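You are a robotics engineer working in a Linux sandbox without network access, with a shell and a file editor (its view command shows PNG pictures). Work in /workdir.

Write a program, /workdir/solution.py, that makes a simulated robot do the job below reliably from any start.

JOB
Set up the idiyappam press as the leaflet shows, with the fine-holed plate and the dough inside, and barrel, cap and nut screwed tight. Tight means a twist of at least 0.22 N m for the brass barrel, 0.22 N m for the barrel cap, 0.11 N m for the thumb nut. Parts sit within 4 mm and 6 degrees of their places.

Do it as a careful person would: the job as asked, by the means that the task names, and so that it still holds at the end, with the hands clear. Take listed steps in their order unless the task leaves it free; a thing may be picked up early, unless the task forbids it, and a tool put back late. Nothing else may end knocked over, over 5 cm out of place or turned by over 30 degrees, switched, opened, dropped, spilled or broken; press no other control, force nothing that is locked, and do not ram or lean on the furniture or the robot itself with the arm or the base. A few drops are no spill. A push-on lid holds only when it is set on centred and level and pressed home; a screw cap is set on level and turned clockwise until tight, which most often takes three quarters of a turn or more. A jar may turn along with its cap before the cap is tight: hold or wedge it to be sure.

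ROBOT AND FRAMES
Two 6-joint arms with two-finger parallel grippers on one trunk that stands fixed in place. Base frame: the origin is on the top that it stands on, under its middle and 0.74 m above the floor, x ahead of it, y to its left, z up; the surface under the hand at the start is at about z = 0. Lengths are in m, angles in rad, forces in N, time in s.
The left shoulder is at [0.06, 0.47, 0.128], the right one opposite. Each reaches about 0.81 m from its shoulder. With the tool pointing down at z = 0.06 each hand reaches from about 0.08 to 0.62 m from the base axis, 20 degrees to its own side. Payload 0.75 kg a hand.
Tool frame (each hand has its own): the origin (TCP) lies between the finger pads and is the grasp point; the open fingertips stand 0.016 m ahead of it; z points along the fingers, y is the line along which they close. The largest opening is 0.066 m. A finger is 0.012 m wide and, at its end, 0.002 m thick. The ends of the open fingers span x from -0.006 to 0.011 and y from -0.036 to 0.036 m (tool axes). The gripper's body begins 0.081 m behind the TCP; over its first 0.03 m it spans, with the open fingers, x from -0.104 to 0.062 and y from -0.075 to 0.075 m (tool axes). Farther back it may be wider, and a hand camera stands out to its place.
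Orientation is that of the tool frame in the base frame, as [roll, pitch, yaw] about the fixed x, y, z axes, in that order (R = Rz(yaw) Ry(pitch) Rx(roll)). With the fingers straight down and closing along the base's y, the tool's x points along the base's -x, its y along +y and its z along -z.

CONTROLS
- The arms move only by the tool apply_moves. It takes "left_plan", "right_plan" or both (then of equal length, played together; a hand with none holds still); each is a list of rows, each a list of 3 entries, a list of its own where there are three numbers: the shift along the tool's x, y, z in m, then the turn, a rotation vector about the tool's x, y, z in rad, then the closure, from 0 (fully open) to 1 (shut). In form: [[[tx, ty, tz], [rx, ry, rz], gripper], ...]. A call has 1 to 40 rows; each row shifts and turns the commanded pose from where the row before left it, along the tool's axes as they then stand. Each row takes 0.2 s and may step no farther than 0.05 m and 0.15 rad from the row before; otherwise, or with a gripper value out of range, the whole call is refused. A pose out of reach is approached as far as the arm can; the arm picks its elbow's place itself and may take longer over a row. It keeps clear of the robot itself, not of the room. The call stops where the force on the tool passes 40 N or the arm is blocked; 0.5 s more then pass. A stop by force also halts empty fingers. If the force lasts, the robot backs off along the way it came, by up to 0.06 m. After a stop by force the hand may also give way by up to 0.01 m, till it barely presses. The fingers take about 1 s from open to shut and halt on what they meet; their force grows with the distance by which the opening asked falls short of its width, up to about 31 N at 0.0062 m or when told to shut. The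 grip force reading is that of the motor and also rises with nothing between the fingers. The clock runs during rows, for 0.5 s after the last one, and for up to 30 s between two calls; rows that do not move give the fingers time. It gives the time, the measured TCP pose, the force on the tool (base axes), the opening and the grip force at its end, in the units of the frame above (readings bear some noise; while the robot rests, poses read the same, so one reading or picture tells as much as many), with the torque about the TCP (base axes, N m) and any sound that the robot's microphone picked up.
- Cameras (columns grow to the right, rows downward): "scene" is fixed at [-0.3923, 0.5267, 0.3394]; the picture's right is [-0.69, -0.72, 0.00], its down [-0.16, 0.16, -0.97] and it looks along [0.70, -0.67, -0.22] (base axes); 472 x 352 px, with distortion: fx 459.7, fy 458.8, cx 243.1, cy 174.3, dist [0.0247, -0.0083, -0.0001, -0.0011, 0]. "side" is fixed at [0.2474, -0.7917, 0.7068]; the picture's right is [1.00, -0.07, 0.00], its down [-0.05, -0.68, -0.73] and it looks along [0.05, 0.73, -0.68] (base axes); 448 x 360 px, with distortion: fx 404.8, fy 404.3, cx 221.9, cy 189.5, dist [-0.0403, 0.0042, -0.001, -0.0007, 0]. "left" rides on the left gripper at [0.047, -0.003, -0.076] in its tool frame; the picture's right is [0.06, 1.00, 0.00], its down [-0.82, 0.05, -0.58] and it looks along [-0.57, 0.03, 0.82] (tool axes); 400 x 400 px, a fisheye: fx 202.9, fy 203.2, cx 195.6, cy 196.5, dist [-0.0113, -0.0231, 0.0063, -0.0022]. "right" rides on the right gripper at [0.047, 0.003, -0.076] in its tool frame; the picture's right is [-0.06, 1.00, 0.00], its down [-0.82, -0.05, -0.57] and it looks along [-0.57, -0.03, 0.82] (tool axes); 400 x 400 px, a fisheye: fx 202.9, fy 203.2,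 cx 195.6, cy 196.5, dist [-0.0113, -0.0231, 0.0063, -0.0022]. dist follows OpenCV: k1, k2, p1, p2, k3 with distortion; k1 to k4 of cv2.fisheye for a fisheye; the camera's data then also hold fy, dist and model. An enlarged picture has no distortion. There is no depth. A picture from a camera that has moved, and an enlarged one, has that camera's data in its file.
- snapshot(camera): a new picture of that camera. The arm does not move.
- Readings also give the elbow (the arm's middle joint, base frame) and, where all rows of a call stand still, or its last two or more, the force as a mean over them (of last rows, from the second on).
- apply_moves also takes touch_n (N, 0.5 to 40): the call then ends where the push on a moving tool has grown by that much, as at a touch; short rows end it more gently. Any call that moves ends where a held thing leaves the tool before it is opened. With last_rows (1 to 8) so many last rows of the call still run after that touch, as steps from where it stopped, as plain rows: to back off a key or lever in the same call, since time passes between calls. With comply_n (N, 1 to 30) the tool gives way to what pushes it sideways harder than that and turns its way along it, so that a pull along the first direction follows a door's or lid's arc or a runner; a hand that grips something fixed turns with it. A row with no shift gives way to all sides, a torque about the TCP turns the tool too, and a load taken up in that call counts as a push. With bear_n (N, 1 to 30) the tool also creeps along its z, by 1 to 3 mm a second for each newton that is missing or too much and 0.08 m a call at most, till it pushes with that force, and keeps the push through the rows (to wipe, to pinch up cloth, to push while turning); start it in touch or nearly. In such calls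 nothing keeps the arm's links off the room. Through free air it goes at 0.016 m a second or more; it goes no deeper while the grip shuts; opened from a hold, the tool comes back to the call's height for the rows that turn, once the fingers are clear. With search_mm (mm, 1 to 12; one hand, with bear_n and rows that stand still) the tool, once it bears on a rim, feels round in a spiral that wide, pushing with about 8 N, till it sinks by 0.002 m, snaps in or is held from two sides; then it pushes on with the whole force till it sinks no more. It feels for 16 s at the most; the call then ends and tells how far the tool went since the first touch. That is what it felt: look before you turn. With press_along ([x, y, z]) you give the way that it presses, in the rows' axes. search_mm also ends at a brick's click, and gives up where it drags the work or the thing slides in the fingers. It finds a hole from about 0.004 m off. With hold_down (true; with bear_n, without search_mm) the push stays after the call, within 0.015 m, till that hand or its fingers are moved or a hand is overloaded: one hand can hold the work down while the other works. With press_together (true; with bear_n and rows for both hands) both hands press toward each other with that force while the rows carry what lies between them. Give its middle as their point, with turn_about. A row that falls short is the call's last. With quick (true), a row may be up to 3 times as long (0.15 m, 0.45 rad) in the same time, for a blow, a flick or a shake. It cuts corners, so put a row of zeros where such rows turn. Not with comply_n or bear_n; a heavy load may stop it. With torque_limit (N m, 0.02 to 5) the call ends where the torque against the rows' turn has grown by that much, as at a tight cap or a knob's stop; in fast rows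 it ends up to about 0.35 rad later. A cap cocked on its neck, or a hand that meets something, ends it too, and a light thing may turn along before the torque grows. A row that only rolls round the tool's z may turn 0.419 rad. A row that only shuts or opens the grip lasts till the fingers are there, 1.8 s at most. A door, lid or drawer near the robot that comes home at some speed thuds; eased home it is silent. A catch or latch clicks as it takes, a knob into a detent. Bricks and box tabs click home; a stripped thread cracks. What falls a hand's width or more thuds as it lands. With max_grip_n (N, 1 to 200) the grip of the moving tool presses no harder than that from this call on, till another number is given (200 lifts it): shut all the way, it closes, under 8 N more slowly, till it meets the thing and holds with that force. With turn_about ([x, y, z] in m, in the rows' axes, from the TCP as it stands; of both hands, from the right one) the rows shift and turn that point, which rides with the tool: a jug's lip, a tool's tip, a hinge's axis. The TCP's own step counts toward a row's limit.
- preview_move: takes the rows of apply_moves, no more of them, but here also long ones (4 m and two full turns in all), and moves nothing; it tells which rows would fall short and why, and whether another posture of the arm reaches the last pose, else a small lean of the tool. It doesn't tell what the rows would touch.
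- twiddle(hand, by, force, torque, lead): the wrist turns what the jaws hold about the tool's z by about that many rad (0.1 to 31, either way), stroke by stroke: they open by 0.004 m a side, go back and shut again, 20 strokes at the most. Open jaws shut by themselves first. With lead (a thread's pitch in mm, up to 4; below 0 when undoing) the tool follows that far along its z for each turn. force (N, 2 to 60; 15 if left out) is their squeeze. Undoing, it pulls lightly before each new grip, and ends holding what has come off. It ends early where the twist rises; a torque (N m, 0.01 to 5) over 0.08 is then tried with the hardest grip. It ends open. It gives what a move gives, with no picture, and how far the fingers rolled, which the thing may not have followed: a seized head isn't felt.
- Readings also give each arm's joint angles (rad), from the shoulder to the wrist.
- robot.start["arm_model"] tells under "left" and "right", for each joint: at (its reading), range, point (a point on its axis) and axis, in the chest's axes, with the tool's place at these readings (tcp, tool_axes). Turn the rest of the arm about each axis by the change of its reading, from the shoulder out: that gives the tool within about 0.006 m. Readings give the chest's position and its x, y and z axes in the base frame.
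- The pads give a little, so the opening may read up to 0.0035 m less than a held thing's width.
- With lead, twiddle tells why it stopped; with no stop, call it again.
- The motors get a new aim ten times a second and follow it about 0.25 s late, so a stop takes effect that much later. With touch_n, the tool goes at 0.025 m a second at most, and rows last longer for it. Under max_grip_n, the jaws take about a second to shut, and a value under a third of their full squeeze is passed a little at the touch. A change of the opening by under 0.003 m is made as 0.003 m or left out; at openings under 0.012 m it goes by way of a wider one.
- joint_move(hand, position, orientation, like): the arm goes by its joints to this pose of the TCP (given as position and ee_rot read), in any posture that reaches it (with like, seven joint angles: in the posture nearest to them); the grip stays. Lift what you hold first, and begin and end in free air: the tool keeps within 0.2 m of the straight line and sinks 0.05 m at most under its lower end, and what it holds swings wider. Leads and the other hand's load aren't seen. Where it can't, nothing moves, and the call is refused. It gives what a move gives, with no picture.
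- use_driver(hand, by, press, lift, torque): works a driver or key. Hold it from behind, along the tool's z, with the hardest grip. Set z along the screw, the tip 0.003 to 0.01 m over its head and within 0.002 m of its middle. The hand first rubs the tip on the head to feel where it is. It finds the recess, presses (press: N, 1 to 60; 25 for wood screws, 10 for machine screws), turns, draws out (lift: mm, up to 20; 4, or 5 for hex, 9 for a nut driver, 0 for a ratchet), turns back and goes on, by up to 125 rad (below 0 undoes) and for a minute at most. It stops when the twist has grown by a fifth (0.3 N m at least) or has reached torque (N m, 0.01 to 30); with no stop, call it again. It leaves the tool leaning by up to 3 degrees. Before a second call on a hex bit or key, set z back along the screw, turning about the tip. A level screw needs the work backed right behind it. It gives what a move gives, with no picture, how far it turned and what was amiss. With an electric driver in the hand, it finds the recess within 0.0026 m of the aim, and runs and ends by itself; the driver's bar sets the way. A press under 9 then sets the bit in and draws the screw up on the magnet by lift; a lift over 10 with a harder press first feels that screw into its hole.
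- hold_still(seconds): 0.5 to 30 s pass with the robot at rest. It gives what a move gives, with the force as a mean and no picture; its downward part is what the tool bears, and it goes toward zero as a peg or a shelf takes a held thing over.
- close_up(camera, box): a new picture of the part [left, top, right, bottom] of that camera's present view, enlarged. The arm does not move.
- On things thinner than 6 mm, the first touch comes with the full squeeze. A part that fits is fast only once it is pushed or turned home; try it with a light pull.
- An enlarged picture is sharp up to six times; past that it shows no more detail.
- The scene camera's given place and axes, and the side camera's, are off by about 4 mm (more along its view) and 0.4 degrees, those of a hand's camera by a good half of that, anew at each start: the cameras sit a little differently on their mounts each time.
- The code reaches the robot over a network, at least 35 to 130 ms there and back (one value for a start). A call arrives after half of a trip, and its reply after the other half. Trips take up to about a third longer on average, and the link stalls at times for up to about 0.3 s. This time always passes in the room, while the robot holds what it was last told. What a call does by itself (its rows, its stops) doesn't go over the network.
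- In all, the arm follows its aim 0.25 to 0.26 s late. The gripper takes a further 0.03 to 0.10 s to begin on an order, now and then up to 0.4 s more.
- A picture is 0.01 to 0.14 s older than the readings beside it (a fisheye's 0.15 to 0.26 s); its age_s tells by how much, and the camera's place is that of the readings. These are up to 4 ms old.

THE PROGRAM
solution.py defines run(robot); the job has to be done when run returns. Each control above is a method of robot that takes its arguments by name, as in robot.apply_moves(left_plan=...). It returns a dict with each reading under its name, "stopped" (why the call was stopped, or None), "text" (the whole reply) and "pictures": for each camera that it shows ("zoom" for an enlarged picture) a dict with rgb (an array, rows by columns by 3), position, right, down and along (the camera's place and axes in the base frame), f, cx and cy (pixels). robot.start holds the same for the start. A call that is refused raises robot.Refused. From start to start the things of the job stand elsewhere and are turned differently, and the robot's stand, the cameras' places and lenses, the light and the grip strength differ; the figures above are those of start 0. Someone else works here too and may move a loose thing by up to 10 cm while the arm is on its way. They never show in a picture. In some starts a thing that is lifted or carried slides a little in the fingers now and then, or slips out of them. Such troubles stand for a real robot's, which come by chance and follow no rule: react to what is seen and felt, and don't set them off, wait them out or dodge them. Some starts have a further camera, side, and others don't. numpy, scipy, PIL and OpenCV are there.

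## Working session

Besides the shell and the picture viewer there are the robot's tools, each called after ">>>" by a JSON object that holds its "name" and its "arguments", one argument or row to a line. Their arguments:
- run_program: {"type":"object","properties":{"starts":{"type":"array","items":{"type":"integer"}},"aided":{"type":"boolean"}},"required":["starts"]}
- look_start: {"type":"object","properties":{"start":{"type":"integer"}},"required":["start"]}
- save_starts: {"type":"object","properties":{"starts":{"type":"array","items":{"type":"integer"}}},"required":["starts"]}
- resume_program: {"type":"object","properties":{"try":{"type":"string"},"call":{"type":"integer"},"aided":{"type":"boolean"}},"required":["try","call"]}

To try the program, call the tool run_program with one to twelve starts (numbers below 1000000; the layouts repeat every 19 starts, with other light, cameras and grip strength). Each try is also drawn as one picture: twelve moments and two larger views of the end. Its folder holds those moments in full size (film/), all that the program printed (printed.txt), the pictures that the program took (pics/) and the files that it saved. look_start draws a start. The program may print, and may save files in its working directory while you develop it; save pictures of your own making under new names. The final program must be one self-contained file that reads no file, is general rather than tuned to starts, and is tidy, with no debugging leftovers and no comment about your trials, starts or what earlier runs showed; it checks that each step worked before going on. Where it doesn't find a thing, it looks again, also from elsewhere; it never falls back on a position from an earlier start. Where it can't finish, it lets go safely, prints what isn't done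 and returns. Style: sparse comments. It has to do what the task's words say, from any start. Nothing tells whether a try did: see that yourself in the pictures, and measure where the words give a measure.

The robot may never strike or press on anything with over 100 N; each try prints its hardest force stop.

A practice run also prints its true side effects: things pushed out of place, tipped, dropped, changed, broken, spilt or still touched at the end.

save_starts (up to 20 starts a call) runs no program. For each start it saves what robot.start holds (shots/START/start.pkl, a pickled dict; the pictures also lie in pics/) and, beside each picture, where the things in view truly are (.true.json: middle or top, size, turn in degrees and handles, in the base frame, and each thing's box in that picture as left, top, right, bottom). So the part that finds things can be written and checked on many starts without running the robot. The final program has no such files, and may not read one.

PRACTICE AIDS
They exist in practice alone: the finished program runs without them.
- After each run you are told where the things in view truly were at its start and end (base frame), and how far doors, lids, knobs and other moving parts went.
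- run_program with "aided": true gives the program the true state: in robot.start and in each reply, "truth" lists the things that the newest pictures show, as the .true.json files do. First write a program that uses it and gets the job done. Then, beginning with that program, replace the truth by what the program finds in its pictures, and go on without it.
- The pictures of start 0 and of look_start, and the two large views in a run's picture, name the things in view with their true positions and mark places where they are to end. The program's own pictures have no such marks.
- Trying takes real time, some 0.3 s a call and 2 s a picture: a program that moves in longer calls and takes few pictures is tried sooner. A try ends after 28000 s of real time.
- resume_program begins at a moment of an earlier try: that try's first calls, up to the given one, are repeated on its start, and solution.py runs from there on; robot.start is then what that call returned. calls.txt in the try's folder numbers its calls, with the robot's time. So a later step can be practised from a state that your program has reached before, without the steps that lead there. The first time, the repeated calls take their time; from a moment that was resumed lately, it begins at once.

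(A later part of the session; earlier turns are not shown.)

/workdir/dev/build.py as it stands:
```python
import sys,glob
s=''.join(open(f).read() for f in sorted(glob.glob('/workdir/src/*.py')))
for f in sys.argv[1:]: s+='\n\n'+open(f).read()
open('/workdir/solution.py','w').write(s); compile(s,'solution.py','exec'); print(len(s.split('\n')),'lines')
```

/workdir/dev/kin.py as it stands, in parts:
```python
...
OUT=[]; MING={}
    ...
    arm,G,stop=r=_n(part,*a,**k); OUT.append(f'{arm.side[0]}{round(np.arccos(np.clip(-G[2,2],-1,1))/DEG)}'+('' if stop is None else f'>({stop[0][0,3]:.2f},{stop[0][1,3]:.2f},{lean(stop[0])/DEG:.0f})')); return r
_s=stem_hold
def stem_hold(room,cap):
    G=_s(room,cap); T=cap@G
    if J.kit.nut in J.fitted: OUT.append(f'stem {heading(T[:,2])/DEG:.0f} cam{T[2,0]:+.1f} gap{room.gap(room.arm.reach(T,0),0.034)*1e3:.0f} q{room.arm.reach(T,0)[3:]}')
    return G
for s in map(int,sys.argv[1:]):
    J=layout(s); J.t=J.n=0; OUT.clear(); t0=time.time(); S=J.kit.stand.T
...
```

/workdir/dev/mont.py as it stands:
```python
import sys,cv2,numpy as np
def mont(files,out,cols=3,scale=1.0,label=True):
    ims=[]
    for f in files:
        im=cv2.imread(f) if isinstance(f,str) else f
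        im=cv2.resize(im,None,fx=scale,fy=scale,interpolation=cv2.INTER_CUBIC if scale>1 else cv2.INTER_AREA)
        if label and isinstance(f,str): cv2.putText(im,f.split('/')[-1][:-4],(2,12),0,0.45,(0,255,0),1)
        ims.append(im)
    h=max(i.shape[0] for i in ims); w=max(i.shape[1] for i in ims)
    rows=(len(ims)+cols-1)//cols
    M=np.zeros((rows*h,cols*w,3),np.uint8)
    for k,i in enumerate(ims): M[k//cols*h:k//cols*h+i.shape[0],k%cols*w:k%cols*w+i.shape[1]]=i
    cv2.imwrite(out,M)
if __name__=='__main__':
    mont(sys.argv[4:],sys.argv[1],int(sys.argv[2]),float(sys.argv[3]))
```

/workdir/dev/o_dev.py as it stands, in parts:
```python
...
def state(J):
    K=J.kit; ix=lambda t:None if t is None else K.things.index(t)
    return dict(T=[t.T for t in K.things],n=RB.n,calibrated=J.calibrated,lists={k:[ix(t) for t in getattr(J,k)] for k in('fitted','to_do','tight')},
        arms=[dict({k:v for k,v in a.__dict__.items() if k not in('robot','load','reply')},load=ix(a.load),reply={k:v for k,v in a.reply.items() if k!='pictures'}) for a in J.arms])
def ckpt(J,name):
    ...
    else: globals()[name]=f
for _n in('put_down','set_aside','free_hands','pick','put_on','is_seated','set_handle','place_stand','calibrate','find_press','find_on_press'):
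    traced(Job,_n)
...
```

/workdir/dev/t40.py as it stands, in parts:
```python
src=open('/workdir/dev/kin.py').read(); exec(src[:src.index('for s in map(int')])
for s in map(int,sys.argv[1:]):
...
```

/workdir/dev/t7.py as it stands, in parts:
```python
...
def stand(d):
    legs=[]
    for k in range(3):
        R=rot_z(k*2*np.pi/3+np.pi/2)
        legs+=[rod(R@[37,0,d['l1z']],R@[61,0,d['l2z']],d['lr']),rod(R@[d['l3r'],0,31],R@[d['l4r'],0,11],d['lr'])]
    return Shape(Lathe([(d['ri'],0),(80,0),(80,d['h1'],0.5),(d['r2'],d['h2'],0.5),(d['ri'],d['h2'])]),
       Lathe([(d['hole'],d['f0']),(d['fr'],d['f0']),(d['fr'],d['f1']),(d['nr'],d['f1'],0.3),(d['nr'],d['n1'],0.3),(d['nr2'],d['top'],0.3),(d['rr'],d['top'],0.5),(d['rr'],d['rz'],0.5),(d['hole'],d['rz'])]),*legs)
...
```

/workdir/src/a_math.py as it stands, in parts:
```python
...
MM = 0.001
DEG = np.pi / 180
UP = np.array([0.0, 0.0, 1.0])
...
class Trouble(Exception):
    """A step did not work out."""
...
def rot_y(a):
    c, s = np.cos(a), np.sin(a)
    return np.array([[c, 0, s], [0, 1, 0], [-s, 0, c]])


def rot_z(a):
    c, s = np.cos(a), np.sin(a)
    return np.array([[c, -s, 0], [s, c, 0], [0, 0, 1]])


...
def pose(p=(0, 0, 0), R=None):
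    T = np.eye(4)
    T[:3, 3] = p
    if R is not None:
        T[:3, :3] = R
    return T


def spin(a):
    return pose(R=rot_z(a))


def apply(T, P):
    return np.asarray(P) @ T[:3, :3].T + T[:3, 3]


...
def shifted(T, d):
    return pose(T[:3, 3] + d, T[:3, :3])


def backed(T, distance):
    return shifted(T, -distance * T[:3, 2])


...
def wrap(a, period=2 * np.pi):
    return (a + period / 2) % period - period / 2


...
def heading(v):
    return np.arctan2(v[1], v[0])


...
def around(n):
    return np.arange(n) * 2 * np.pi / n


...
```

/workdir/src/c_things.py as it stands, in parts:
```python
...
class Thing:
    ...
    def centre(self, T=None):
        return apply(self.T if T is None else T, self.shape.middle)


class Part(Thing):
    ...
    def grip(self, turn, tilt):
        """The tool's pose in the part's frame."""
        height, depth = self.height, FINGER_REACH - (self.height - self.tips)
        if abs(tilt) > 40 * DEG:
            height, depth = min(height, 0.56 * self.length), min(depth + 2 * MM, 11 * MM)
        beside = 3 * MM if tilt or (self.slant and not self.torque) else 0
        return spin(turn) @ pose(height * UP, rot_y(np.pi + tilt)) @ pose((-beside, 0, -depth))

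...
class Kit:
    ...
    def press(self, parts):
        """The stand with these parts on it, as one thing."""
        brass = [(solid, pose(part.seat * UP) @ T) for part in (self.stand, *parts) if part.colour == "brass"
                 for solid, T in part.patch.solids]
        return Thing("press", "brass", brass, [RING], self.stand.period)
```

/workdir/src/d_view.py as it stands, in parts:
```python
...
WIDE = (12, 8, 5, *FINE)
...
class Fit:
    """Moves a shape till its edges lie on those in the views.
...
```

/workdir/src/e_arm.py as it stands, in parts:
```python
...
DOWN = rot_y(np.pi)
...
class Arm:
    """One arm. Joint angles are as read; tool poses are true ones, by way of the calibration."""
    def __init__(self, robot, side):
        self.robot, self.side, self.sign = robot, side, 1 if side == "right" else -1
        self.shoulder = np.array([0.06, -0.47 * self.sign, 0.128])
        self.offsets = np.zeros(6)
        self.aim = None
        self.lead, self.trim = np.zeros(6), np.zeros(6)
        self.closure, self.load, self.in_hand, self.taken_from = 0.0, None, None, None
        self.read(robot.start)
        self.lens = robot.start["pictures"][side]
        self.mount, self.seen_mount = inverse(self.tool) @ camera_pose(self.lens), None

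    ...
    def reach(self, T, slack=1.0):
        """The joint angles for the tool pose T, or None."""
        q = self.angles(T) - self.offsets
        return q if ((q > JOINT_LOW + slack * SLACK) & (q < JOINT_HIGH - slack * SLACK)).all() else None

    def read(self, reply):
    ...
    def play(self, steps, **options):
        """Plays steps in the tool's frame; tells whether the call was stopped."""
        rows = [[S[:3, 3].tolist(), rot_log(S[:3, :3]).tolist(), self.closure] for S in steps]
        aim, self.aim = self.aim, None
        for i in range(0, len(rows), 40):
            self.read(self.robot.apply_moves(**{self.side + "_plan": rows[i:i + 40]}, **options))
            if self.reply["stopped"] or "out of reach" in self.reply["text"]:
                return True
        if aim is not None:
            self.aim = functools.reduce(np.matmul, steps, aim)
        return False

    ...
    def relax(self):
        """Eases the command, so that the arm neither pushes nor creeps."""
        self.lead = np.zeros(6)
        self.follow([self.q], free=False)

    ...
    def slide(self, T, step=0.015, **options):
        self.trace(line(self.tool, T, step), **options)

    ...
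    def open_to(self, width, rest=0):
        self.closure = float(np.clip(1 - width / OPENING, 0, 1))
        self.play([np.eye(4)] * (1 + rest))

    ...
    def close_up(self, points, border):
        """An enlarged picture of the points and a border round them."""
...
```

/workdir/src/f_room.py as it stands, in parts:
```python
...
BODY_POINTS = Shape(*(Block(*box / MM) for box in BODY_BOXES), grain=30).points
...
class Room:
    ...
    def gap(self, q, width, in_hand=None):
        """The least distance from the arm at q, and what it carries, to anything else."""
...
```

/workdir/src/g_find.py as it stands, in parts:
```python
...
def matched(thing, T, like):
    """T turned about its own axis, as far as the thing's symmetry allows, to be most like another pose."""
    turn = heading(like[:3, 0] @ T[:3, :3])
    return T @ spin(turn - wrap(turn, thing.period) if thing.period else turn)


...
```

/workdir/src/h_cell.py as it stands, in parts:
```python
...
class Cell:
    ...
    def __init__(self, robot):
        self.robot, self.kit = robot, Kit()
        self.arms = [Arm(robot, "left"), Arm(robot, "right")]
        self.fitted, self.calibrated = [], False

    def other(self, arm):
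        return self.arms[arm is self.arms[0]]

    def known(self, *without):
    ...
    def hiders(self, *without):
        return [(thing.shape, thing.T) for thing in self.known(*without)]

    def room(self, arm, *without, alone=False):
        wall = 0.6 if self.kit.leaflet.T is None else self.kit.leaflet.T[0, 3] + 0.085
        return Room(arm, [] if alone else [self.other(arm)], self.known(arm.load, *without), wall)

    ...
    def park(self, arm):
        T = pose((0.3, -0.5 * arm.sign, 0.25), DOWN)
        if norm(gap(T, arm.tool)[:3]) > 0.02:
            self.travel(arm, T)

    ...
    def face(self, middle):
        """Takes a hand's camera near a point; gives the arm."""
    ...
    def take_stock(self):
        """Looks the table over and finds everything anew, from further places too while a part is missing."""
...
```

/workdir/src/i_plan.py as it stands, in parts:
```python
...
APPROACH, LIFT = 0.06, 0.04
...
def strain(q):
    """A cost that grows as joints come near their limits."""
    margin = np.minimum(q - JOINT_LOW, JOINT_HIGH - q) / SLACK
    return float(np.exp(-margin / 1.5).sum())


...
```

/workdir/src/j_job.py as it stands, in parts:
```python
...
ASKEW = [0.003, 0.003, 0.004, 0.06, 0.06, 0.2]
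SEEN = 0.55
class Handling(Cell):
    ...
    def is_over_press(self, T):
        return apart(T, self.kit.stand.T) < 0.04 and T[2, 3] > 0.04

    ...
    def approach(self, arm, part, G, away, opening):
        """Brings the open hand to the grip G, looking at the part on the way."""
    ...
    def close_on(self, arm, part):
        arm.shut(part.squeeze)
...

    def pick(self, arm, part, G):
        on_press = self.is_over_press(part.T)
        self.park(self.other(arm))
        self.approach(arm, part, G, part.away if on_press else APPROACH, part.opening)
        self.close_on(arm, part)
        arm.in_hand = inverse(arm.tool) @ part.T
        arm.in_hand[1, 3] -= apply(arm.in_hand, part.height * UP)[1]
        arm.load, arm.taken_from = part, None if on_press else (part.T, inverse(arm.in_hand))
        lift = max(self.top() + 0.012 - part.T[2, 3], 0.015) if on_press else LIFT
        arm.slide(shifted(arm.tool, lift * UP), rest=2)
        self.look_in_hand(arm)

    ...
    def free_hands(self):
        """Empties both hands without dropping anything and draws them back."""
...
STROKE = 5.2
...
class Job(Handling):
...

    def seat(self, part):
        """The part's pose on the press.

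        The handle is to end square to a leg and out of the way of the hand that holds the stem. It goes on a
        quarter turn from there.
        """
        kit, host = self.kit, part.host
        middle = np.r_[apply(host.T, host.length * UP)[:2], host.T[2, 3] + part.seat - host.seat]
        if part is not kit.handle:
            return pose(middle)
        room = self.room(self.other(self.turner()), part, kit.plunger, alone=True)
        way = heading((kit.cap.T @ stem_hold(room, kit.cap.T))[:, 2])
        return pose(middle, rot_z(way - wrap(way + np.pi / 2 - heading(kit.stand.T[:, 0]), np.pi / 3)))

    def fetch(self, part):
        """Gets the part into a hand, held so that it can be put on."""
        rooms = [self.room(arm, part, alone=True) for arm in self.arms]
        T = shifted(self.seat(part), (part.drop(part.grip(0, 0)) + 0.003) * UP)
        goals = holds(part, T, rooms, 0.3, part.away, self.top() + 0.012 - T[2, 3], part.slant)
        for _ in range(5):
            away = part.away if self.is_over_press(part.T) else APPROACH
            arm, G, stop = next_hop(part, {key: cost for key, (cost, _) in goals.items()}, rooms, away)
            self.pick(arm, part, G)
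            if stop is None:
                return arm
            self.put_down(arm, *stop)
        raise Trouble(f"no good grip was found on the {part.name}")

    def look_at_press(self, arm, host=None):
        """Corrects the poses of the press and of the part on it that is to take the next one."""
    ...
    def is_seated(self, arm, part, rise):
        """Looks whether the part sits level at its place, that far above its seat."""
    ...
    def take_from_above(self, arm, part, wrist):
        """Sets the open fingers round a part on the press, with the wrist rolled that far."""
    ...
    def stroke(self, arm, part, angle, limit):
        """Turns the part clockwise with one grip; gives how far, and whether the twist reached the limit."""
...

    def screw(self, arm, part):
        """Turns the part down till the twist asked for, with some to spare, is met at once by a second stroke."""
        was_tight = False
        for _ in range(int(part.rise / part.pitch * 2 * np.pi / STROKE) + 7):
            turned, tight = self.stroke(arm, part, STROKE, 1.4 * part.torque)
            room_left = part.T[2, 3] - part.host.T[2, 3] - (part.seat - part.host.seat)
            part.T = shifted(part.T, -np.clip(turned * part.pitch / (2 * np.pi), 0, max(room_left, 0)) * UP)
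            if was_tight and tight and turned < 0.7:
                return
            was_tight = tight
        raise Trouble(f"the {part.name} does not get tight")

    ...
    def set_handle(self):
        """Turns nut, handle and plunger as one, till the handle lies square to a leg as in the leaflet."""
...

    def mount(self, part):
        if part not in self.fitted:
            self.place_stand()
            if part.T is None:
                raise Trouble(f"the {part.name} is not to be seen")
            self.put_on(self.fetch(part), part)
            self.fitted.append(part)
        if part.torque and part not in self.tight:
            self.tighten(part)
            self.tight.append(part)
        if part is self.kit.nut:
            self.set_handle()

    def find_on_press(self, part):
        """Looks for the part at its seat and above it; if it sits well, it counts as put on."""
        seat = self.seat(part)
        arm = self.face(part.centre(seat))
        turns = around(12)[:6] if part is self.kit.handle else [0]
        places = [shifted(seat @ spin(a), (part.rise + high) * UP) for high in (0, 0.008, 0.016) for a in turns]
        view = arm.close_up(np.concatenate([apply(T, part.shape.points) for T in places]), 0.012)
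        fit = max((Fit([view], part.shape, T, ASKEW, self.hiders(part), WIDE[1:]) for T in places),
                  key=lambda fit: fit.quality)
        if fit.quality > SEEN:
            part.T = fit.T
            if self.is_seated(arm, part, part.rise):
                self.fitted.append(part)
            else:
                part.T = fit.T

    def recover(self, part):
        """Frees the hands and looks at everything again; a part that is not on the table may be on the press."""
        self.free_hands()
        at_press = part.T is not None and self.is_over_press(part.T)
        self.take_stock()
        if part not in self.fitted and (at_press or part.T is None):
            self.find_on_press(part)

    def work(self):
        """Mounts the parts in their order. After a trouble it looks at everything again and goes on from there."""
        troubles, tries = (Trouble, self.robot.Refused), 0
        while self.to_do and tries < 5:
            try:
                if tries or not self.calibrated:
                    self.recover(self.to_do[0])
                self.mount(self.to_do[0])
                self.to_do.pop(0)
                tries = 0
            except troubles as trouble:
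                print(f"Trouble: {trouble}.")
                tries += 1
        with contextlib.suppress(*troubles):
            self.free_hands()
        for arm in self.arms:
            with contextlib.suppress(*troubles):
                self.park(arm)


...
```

```bash
cd /workdir && python3 dev/lg.py 044_start18 606 627 | cut -c1-170; python3 dev/mont.py /tmp/m.png 3 1 runs/044_start18/v0609.jpg runs/044_start18/v0610.jpg runs/044_start18/v0611.jpg runs/044_start18/v0612.jpg runs/044_start10/v0654.jpg runs/044_start10/v0655.jpg; ls runs/044_start18/v06* runs/044_start10/v06[5-9]*
```

```text
# 044_start18
608 976 is_seated right nut 0
609 976 fit stand q0.57 d [-0.2 -1.3 -0.1 -0.2 -0.1 -0.2] at [357.8 -91.7 -0.1] L0.2 err [-0.2 0.4 0.4]
610 976 fit handle q0.83 d [-0.1 0.5 -0. -0. -0.1 -11.4] at [357.3 -90.7 198.9] L0.2 err [-0.7 1.3 -0.1]
611 976 fit nut q0.63 d [-0.1 -0.6 0.9 -0.9 -0.2 -0. ] at [357.2 -91.3 215.9] L0.9 err [-1.2 0.7 1.1]
611 976 -> is_seated True
611 976 -> tighten true [0.358, -0.092, 0.224] yaw 141.0 tilt 0
611 976 set_handle
612 976 fit stand q0.72 d [-0.1 -0.1 -0.1 -0.2 -0.1 0. ] at [357.7 -91.8 -0.1] L0.2 err [-0.3 0.3 0.4]
613 976 fit handle q0.85 d [0. 0. 0.1 0. -0.1 -0. ] at [357.3 -90.7 199. ] L0.3 err [-0.7 1.3 0. ]
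615 980 fit nut q0.62 d [0.2 0.6 0.1 0.2 0.1 -0.5] at [357.4 -90.6 215.9] L0.7 err [-1. 1.3 1.1]
621 986 close_on right nut
622 987 -> close_on w27.0
626 992 fit stand q0.72 d [0.3 1.2 -0.1 -0.1 -0.1 0. ] at [358. -90.6 -0.1] L0.1 err [-0.1 1.5 0.4]
627 992 fit handle q0.82 d [-0.6 0.1 0.1 0.2 -0.1 0. ] at [357. -89.6 199.1] L0.3 err [-0.1 2.3 0.1]
627 992 -> mount true [0.358, -0.092, 0.224] yaw 153.0 tilt 0
627 992 free_hands
runs/044_start10/v0655.jpg
runs/044_start10/v0656.jpg
runs/044_start10/v0657.jpg
runs/044_start10/v0658.jpg
runs/044_start10/v0659.jpg
runs/044_start18/v0609.jpg
runs/044_start18/v0610.jpg
runs/044_start18/v0611.jpg
runs/044_start18/v0612.jpg
runs/044_start18/v0613.jpg
runs/044_start18/v0615.jpg
runs/044_start18/v0626.jpg
runs/044_start18/v0627.jpg[ WARN:0@0.045] global loadsave.cpp:275 findDecoder imread_('runs/044_start10/v0654.jpg'): can't open/read file: check file path/integrity
Traceback (most recent call last):
  File "/workdir/dev/mont.py", line 15, in <module>
    mont(sys.argv[4:],sys.argv[1],int(sys.argv[2]),float(sys.argv[3]))
    ~~~~^^^^^^^^^^^^^^^^^^^^^^^^^^^^^^^^^^^^^^^^^^^^^^^^^^^^^^^^^^^^^^
  File "/workdir/dev/mont.py", line 6, in mont
    im=cv2.resize(im,None,fx=scale,fy=scale,interpolation=cv2.INTER_CUBIC if scale>1 else cv2.INTER_AREA)
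cv2.error: OpenCV(4.12.0) /io/opencv/modules/imgproc/src/resize.cpp:4208: error: (-215:Assertion failed) !ssize.empty() in function 'resize'
```

```bash
cd /workdir && cp -r src /tmp/src_bak2 && python3 - <<'E'
import re
def sub(path,old,new,count=1):
    s=open(path).read(); assert s.count(old)==count,(path,old[:60],s.count(old)); open(path,'w').write(s.replace(old,new))
def between(path,a,b,new):
    s=open(path).read(); i=s.index(a); j=s.index(b,i) if b else len(s); open(path,'w').write(s[:i]+new+s[j:])
between('src/i_plan.py','def stem_hold',None,'''def side_hold(room, part, point, slopes):
    """The best heading and grip for a hold from the side, below a hand that turns the nut, or None.

    point is the TCP's place in the part's frame, with the part's x turned to that heading.
    """
    arm, options = room.arm, []
    turner = pose(np.r_[part.T[:2, 3], 0.228], DOWN)
    room.points = np.concatenate([room.points, *(apply(turner @ spin(a), BODY_POINTS) for a in around(12))])
    for way, slope, roll in itertools.product(around(36), slopes, around(2)):
        G = pose(point, rot_y(np.pi / 2 + slope) @ rot_z(roll))
        qs = [arm.reach(backed(pose(part.T[:3, 3], rot_z(way)) @ G, away), 0.5) for away in (0, APPROACH)]
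        if all(q is not None for q in qs) and np.ptp(qs, axis=0).max() < 1:
            clear = min(room.gap(q, 0.04) for q in qs)
            if clear > 3 * MM:
                options.append((max(map(strain, qs)) + 3 * np.exp(-clear / 0.01) + abs(slope), way, G))
    return min(options, key=lambda option: option[0])[1:] if options else None
''')
sub('src/e_arm.py','''        self.aim = None
        self.lead, self.trim''','''        self.aim, self.mate = None, None
        self.lead, self.trim''')
sub('src/e_arm.py','''in self.reply["text"]:
                return True''','''in self.reply["text"]:
                self.mate.aim = None
                return True''')
sub('src/h_cell.py','''        self.fitted, self.calibrated = [], False

    def other(self, arm):
        return self.arms[arm is self.arms[0]]
''','''        self.arms[0].mate, self.arms[1].mate = self.arms[::-1]
        self.fitted, self.calibrated = [], False
''')
for f in('src/h_cell.py','src/j_job.py'):
    s=open(f).read().replace('self.other(arm)','arm.mate').replace('self.other(self.turner())','self.turner().mate'); open(f,'w').write(s)
J='src/j_job.py'
sub(J,'''LOOKS = ''','''STEM_HOLD, HANDLE_HOLD = ((-0.003, 0, 0.042), (0, 0.08)), ((-0.064, 0, 0.008), (0, -0.15, -0.3))
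LOOKS = ''')
between(J,'    def seat(self, part):','    def fetch(','''    def seat(self, part):
        """The part's pose on the press. The handle goes on a quarter turn from there, across the hand at the stem."""
        kit, host = self.kit, part.host
        middle = np.r_[apply(host.T, host.length * UP)[:2], host.T[2, 3] + part.seat - host.seat]
        if part is not kit.handle:
            return pose(middle)
        hold = side_hold(self.room(self.turner().mate, part, kit.plunger, kit.nut, alone=True), kit.cap, *STEM_HOLD)
        return pose(middle, rot_z(hold[0] if hold else 0))

''')
between(J,'    def screw(self, arm, part):','    def mount(','''    def screw(self, arm, part, limit):
        """Turns the part down; tells whether the twist met the limit, and met it again at once with a new grip."""
        to_go, stops = (part.rise / part.pitch + 1.5) * 2 * np.pi, 0
        for _ in range(20):
            turned, tight = self.stroke(arm, part, STROKE, limit)
            room_left = part.T[2, 3] - part.host.T[2, 3] - (part.seat - part.host.seat)
            part.T = shifted(part.T, -np.clip(turned * part.pitch / (2 * np.pi), 0, max(room_left, 0)) * UP)
            to_go, stops = to_go - turned, tight + stops * (tight and turned < 0.7)
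            if stops > 1 or to_go < 0:
                break
        arm.slide(backed(arm.tool, part.away), rest=2)
        return stops > 1

    def screw_against(self, arm, limit, held, guide, way, G):
        """Turns the nut while the other hand holds a part from the side, with the grip G in the guide's frame."""
        helper = arm.mate
        if not self.is_over_press(arm.tool):
            self.park(arm)
        guide.T = matched(guide, guide.T, spin(way))
        self.approach(helper, guide, G, APPROACH, held.opening)
        helper.relax()
        self.close_on(helper, held)
        tight = self.screw(arm, self.kit.nut, limit)
        helper.open_to(held.opening, rest=1)
        helper.slide(backed(helper.tool, APPROACH))
        self.park(helper)
        return tight

    def screw_nut(self, arm):
        """The stem is held till the nut has clamped the handle in the middle of its play, and then the handle."""
        kit, torque = self.kit, self.kit.nut.torque
        hold = side_hold(self.room(arm.mate, kit.plunger, alone=True), kit.cap, *STEM_HOLD)
        if hold:
            self.screw_against(arm, 0.7 * torque, kit.plunger, kit.cap, *hold)
        hold = side_hold(self.room(arm.mate, kit.handle, alone=True), kit.handle, *HANDLE_HOLD)
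        if not hold:
            raise Trouble("no hand can hold the handle")
        self.turn_handle(arm, hold[0], np.pi, 6 * DEG)
        return self.screw_against(arm, 1.7 * torque, kit.handle, kit.handle, *hold)

    def tighten(self, part):
        arm = self.turner()
        self.park(arm.mate)
        if not (self.screw_nut(arm) if part is self.kit.nut else self.screw(arm, part, 1.4 * part.torque)):
            raise Trouble(f"the {part.name} does not get tight")
        if not self.is_seated(arm, part, 0):
            self.stroke(arm, part, -STROKE, 2 * part.torque)
            raise Trouble(f"the {part.name} has jammed on its thread")

    def look_round(self, arm, part, heights=(0,)):
        """Looks for the part at these heights over its seat, turned in any way; tells whether it was seen."""
        middle = self.kit.stand.T[:3, 3] + part.seat * UP
        turns = around(24)[:12] if part is self.kit.handle else [0]
        places = [pose(middle + height * UP, rot_z(turn)) for height in heights for turn in turns]
        view = arm.close_up(np.concatenate([apply(T, part.shape.points) for T in places]), 0.012)
        fit = max((Fit([view], part.shape, T, ASKEW, self.hiders(part), WIDE[1:]) for T in places),
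                  key=lambda fit: fit.quality)
        if fit.quality > SEEN:
            part.T = fit.T
        return fit.quality > SEEN

    def turn_handle(self, arm, way, period, within):
        """Turns nut, handle and plunger as one, till the handle has that heading, give or take whole periods."""
        kit = self.kit
        if not self.is_over_press(arm.tool):
            self.park(arm.mate)
            self.take_from_above(arm, kit.nut, 0)
            arm.slide(backed(arm.tool, kit.nut.away), rest=2)
        way -= heading(kit.stand.T[:, 0])
        for _ in range(5):
            if not self.look_round(arm, kit.handle):
                raise Trouble("the handle is not seen on the press")
            self.look_at_press(arm, kit.handle)
            off = wrap(heading(kit.handle.T[:, 0]) - heading(kit.stand.T[:, 0]) - way, period)
            if abs(off) < within:
                return
            self.take_from_above(arm, kit.nut, -off / 2)
            self.close_on(arm, kit.nut)
            arm.roll(off, 0.08)
            arm.open_to(kit.nut.opening, rest=1)
            arm.slide(backed(arm.tool, kit.nut.away), rest=2)
        raise Trouble("the handle does not turn as it should")

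''')
sub(J,'''            self.set_handle()
''','''            self.turn_handle(self.turner(), heading(self.kit.stand.T[:, 0]), np.pi / 3, 2 * DEG)  # as in the leaflet
''')
between(J,'    def find_on_press(','    def work(','''    def find_on_press(self, part):
        """Looks for the part at its seat and above it; if it sits well, it counts as put on."""
        arm = self.face(part.centre(self.seat(part)))
        if self.look_round(arm, part, part.rise + np.array([0, 0.008, 0.016])):
            seen = part.T
            if self.is_seated(arm, part, part.rise):
                self.fitted.append(part)
            else:
                part.T = seen

    def recover(self, part):
        """Frees the hands and looks at everything again; a part that is not on the table may be on the press."""
        handle = self.kit.handle
        self.free_hands()
        at_press = part.T is not None and self.is_over_press(part.T)
        self.take_stock()
        if handle in self.fitted:
            self.look_round(self.face(handle.centre()), handle)
        if part not in self.fitted and (at_press or part.T is None):
            self.find_on_press(part)

''')
# dev
sub('dev/o_dev.py',"'set_handle',","'turn_handle','look_round','screw','screw_against',")
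sub('dev/o_dev.py',"if k not in('robot','load','reply')","if k not in('robot','load','reply','mate')")
s=open('dev/kin.py').read()
i=s.index('_s=stem_hold'); j=s.index('for s in map')
s=s[:i]+'''_s=Job.screw_against
def screw_against(J,arm,limit,held,guide,way,G):
    T=pose(guide.T[:3,3],rot_z(way))@G; h=arm.mate
    OUT.append(f'[{held.name[:4]} {way/DEG:.0f} cam{T[2,0]:+.0f} sl{-T[2,2]:.2f} st{strain(h.reach(T,0)):.1f}]'); return _s(J,arm,limit,held,guide,way,G)
Job.screw_against=screw_against; Job.look_round=lambda J,*a:True
_r=Arm.roll
def roll2(a,angle,step,*x,**k):
    if step==0.08: J.kit.handle.T=J.kit.handle.T@spin(-angle); OUT.append(f'turn{angle/DEG:.0f}')
    return _r(a,angle,step,*x,**k)
Arm.roll=roll2
'''+s[j:]
open('dev/kin.py','w').write(s)
E
grep -n "other(" src/*.py; python3 dev/build.py && (OMP_NUM_THREADS=1 python3 dev/kin.py 0 1 2 3 4 5 6 7 8 > /tmp/k1.txt 2>&1 & OMP_NUM_THREADS=1 python3 dev/kin.py 9 10 11 12 13 14 16 17 18 > /tmp/k2.txt 2>&1; wait; cat /tmp/k1.txt /tmp/k2.txt | sed -E 's/fine:.*nut:/nut:/')
```

```text
1779 lines
0 moved 0 t511 n219 cpu4 nut: r0 [plun 250 cam-1 sl-0.00 st0.0] turn-90 [hand 250 cam+1 sl-0.00 st0.0] turn9 handle -0
1 moved 0 t563 n240 cpu17 nut: r30 [plun 120 cam-1 sl-0.00 st0.1] turn-80 [hand 110 cam+1 sl-0.00 st0.0] turn3 handle -0
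2 moved 0 t515 n219 cpu6 nut: r0 [plun 250 cam+1 sl0.08 st0.0] turn-90 [hand 250 cam+1 sl-0.00 st0.0] turn-3 handle -0
3 moved 16 t577 n249 cpu25 nut: r15 [plun 130 cam-1 sl-0.00 st0.1] turn-80 [hand 120 cam+1 sl-0.00 st0.1] turn20 handle -0
4 moved 0 t545 n239 cpu23 nut: r30 [plun 120 cam+1 sl0.08 st0.0] turn-90 [hand 120 cam+1 sl-0.00 st0.0] turn-11 handle 0
5 moved 0 t543 n238 cpu19 nut: r15 [plun 130 cam-1 sl-0.00 st0.1] turn-80 [hand 120 cam+1 sl-0.00 st0.1] turn6 handle 0
6 moved 0 t525 n219 cpu6 nut: r0 [plun 240 cam-1 sl-0.00 st0.0] turn90 [hand 240 cam+1 sl-0.00 st0.0] turn-27 handle 0
7 moved 21 t569 n245 cpu22 nut: r15 [plun 230 cam-1 sl-0.00 st0.0] turn80 [hand 240 cam+1 sl-0.00 st0.0] turn-23 handle 0
8 moved 28 t584 n256 cpu31 nut: r15 [plun 120 cam-1 sl-0.00 st0.0] turn-90 [hand 120 cam+1 sl-0.00 st0.0] turn-18 handle 0
9 moved 21 t575 n250 cpu15 nut: r15 [plun 130 cam-1 sl-0.00 st0.0] turn-80 [hand 120 cam+1 sl-0.00 st0.0] turn16 handle 0
10 moved 0 t561 n233 cpu17 nut: r0 [plun 240 cam-1 sl-0.00 st0.1] turn80 [hand 250 cam+1 sl-0.00 st0.0] turn8 handle 0
11 moved 0 t574 n247 cpu24 nut: r15 [plun 130 cam-1 sl-0.00 st0.0] turn-80 [hand 120 cam+1 sl-0.00 st0.0] turn17 handle 0
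12 moved 0 t528 n222 cpu7 nut: r15 [plun 250 cam-1 sl-0.00 st0.1] turn90 [hand 250 cam+1 sl-0.00 st0.0] turn-21 handle 0
13 moved 0 t522 n219 cpu6 nut: r0 [plun 240 cam-1 sl-0.00 st0.0] turn90 [hand 240 cam+1 sl-0.00 st0.0] turn14 handle 0
14 moved 31 t574 n248 cpu25 nut: r30 [plun 120 cam-1 sl-0.00 st0.0] turn-80 [hand 110 cam+1 sl-0.00 st0.0] turn16 handle 0
16 moved 16 t560 n234 cpu12 nut: r0 [plun 250 cam-1 sl-0.00 st0.0] turn-90 [hand 250 cam+1 sl-0.00 st0.0] turn7 handle 0
17 moved 0 t581 n242 cpu23 nut: r30 [plun 110 cam-1 sl-0.00 st0.1] turn-80 [hand 100 cam+1 sl-0.00 st0.0] turn24 handle 0
18 moved 75 t561 n242 cpu16 nut: r0 [plun 260 cam-1 sl-0.00 st0.1] turn-90 [hand 260 cam+1 sl-0.00 st0.0] turn15 handle 0
```

```bash
cd /workdir && python3 dev/build.py dev/o_dev.py
```

```text
1906 lines
```

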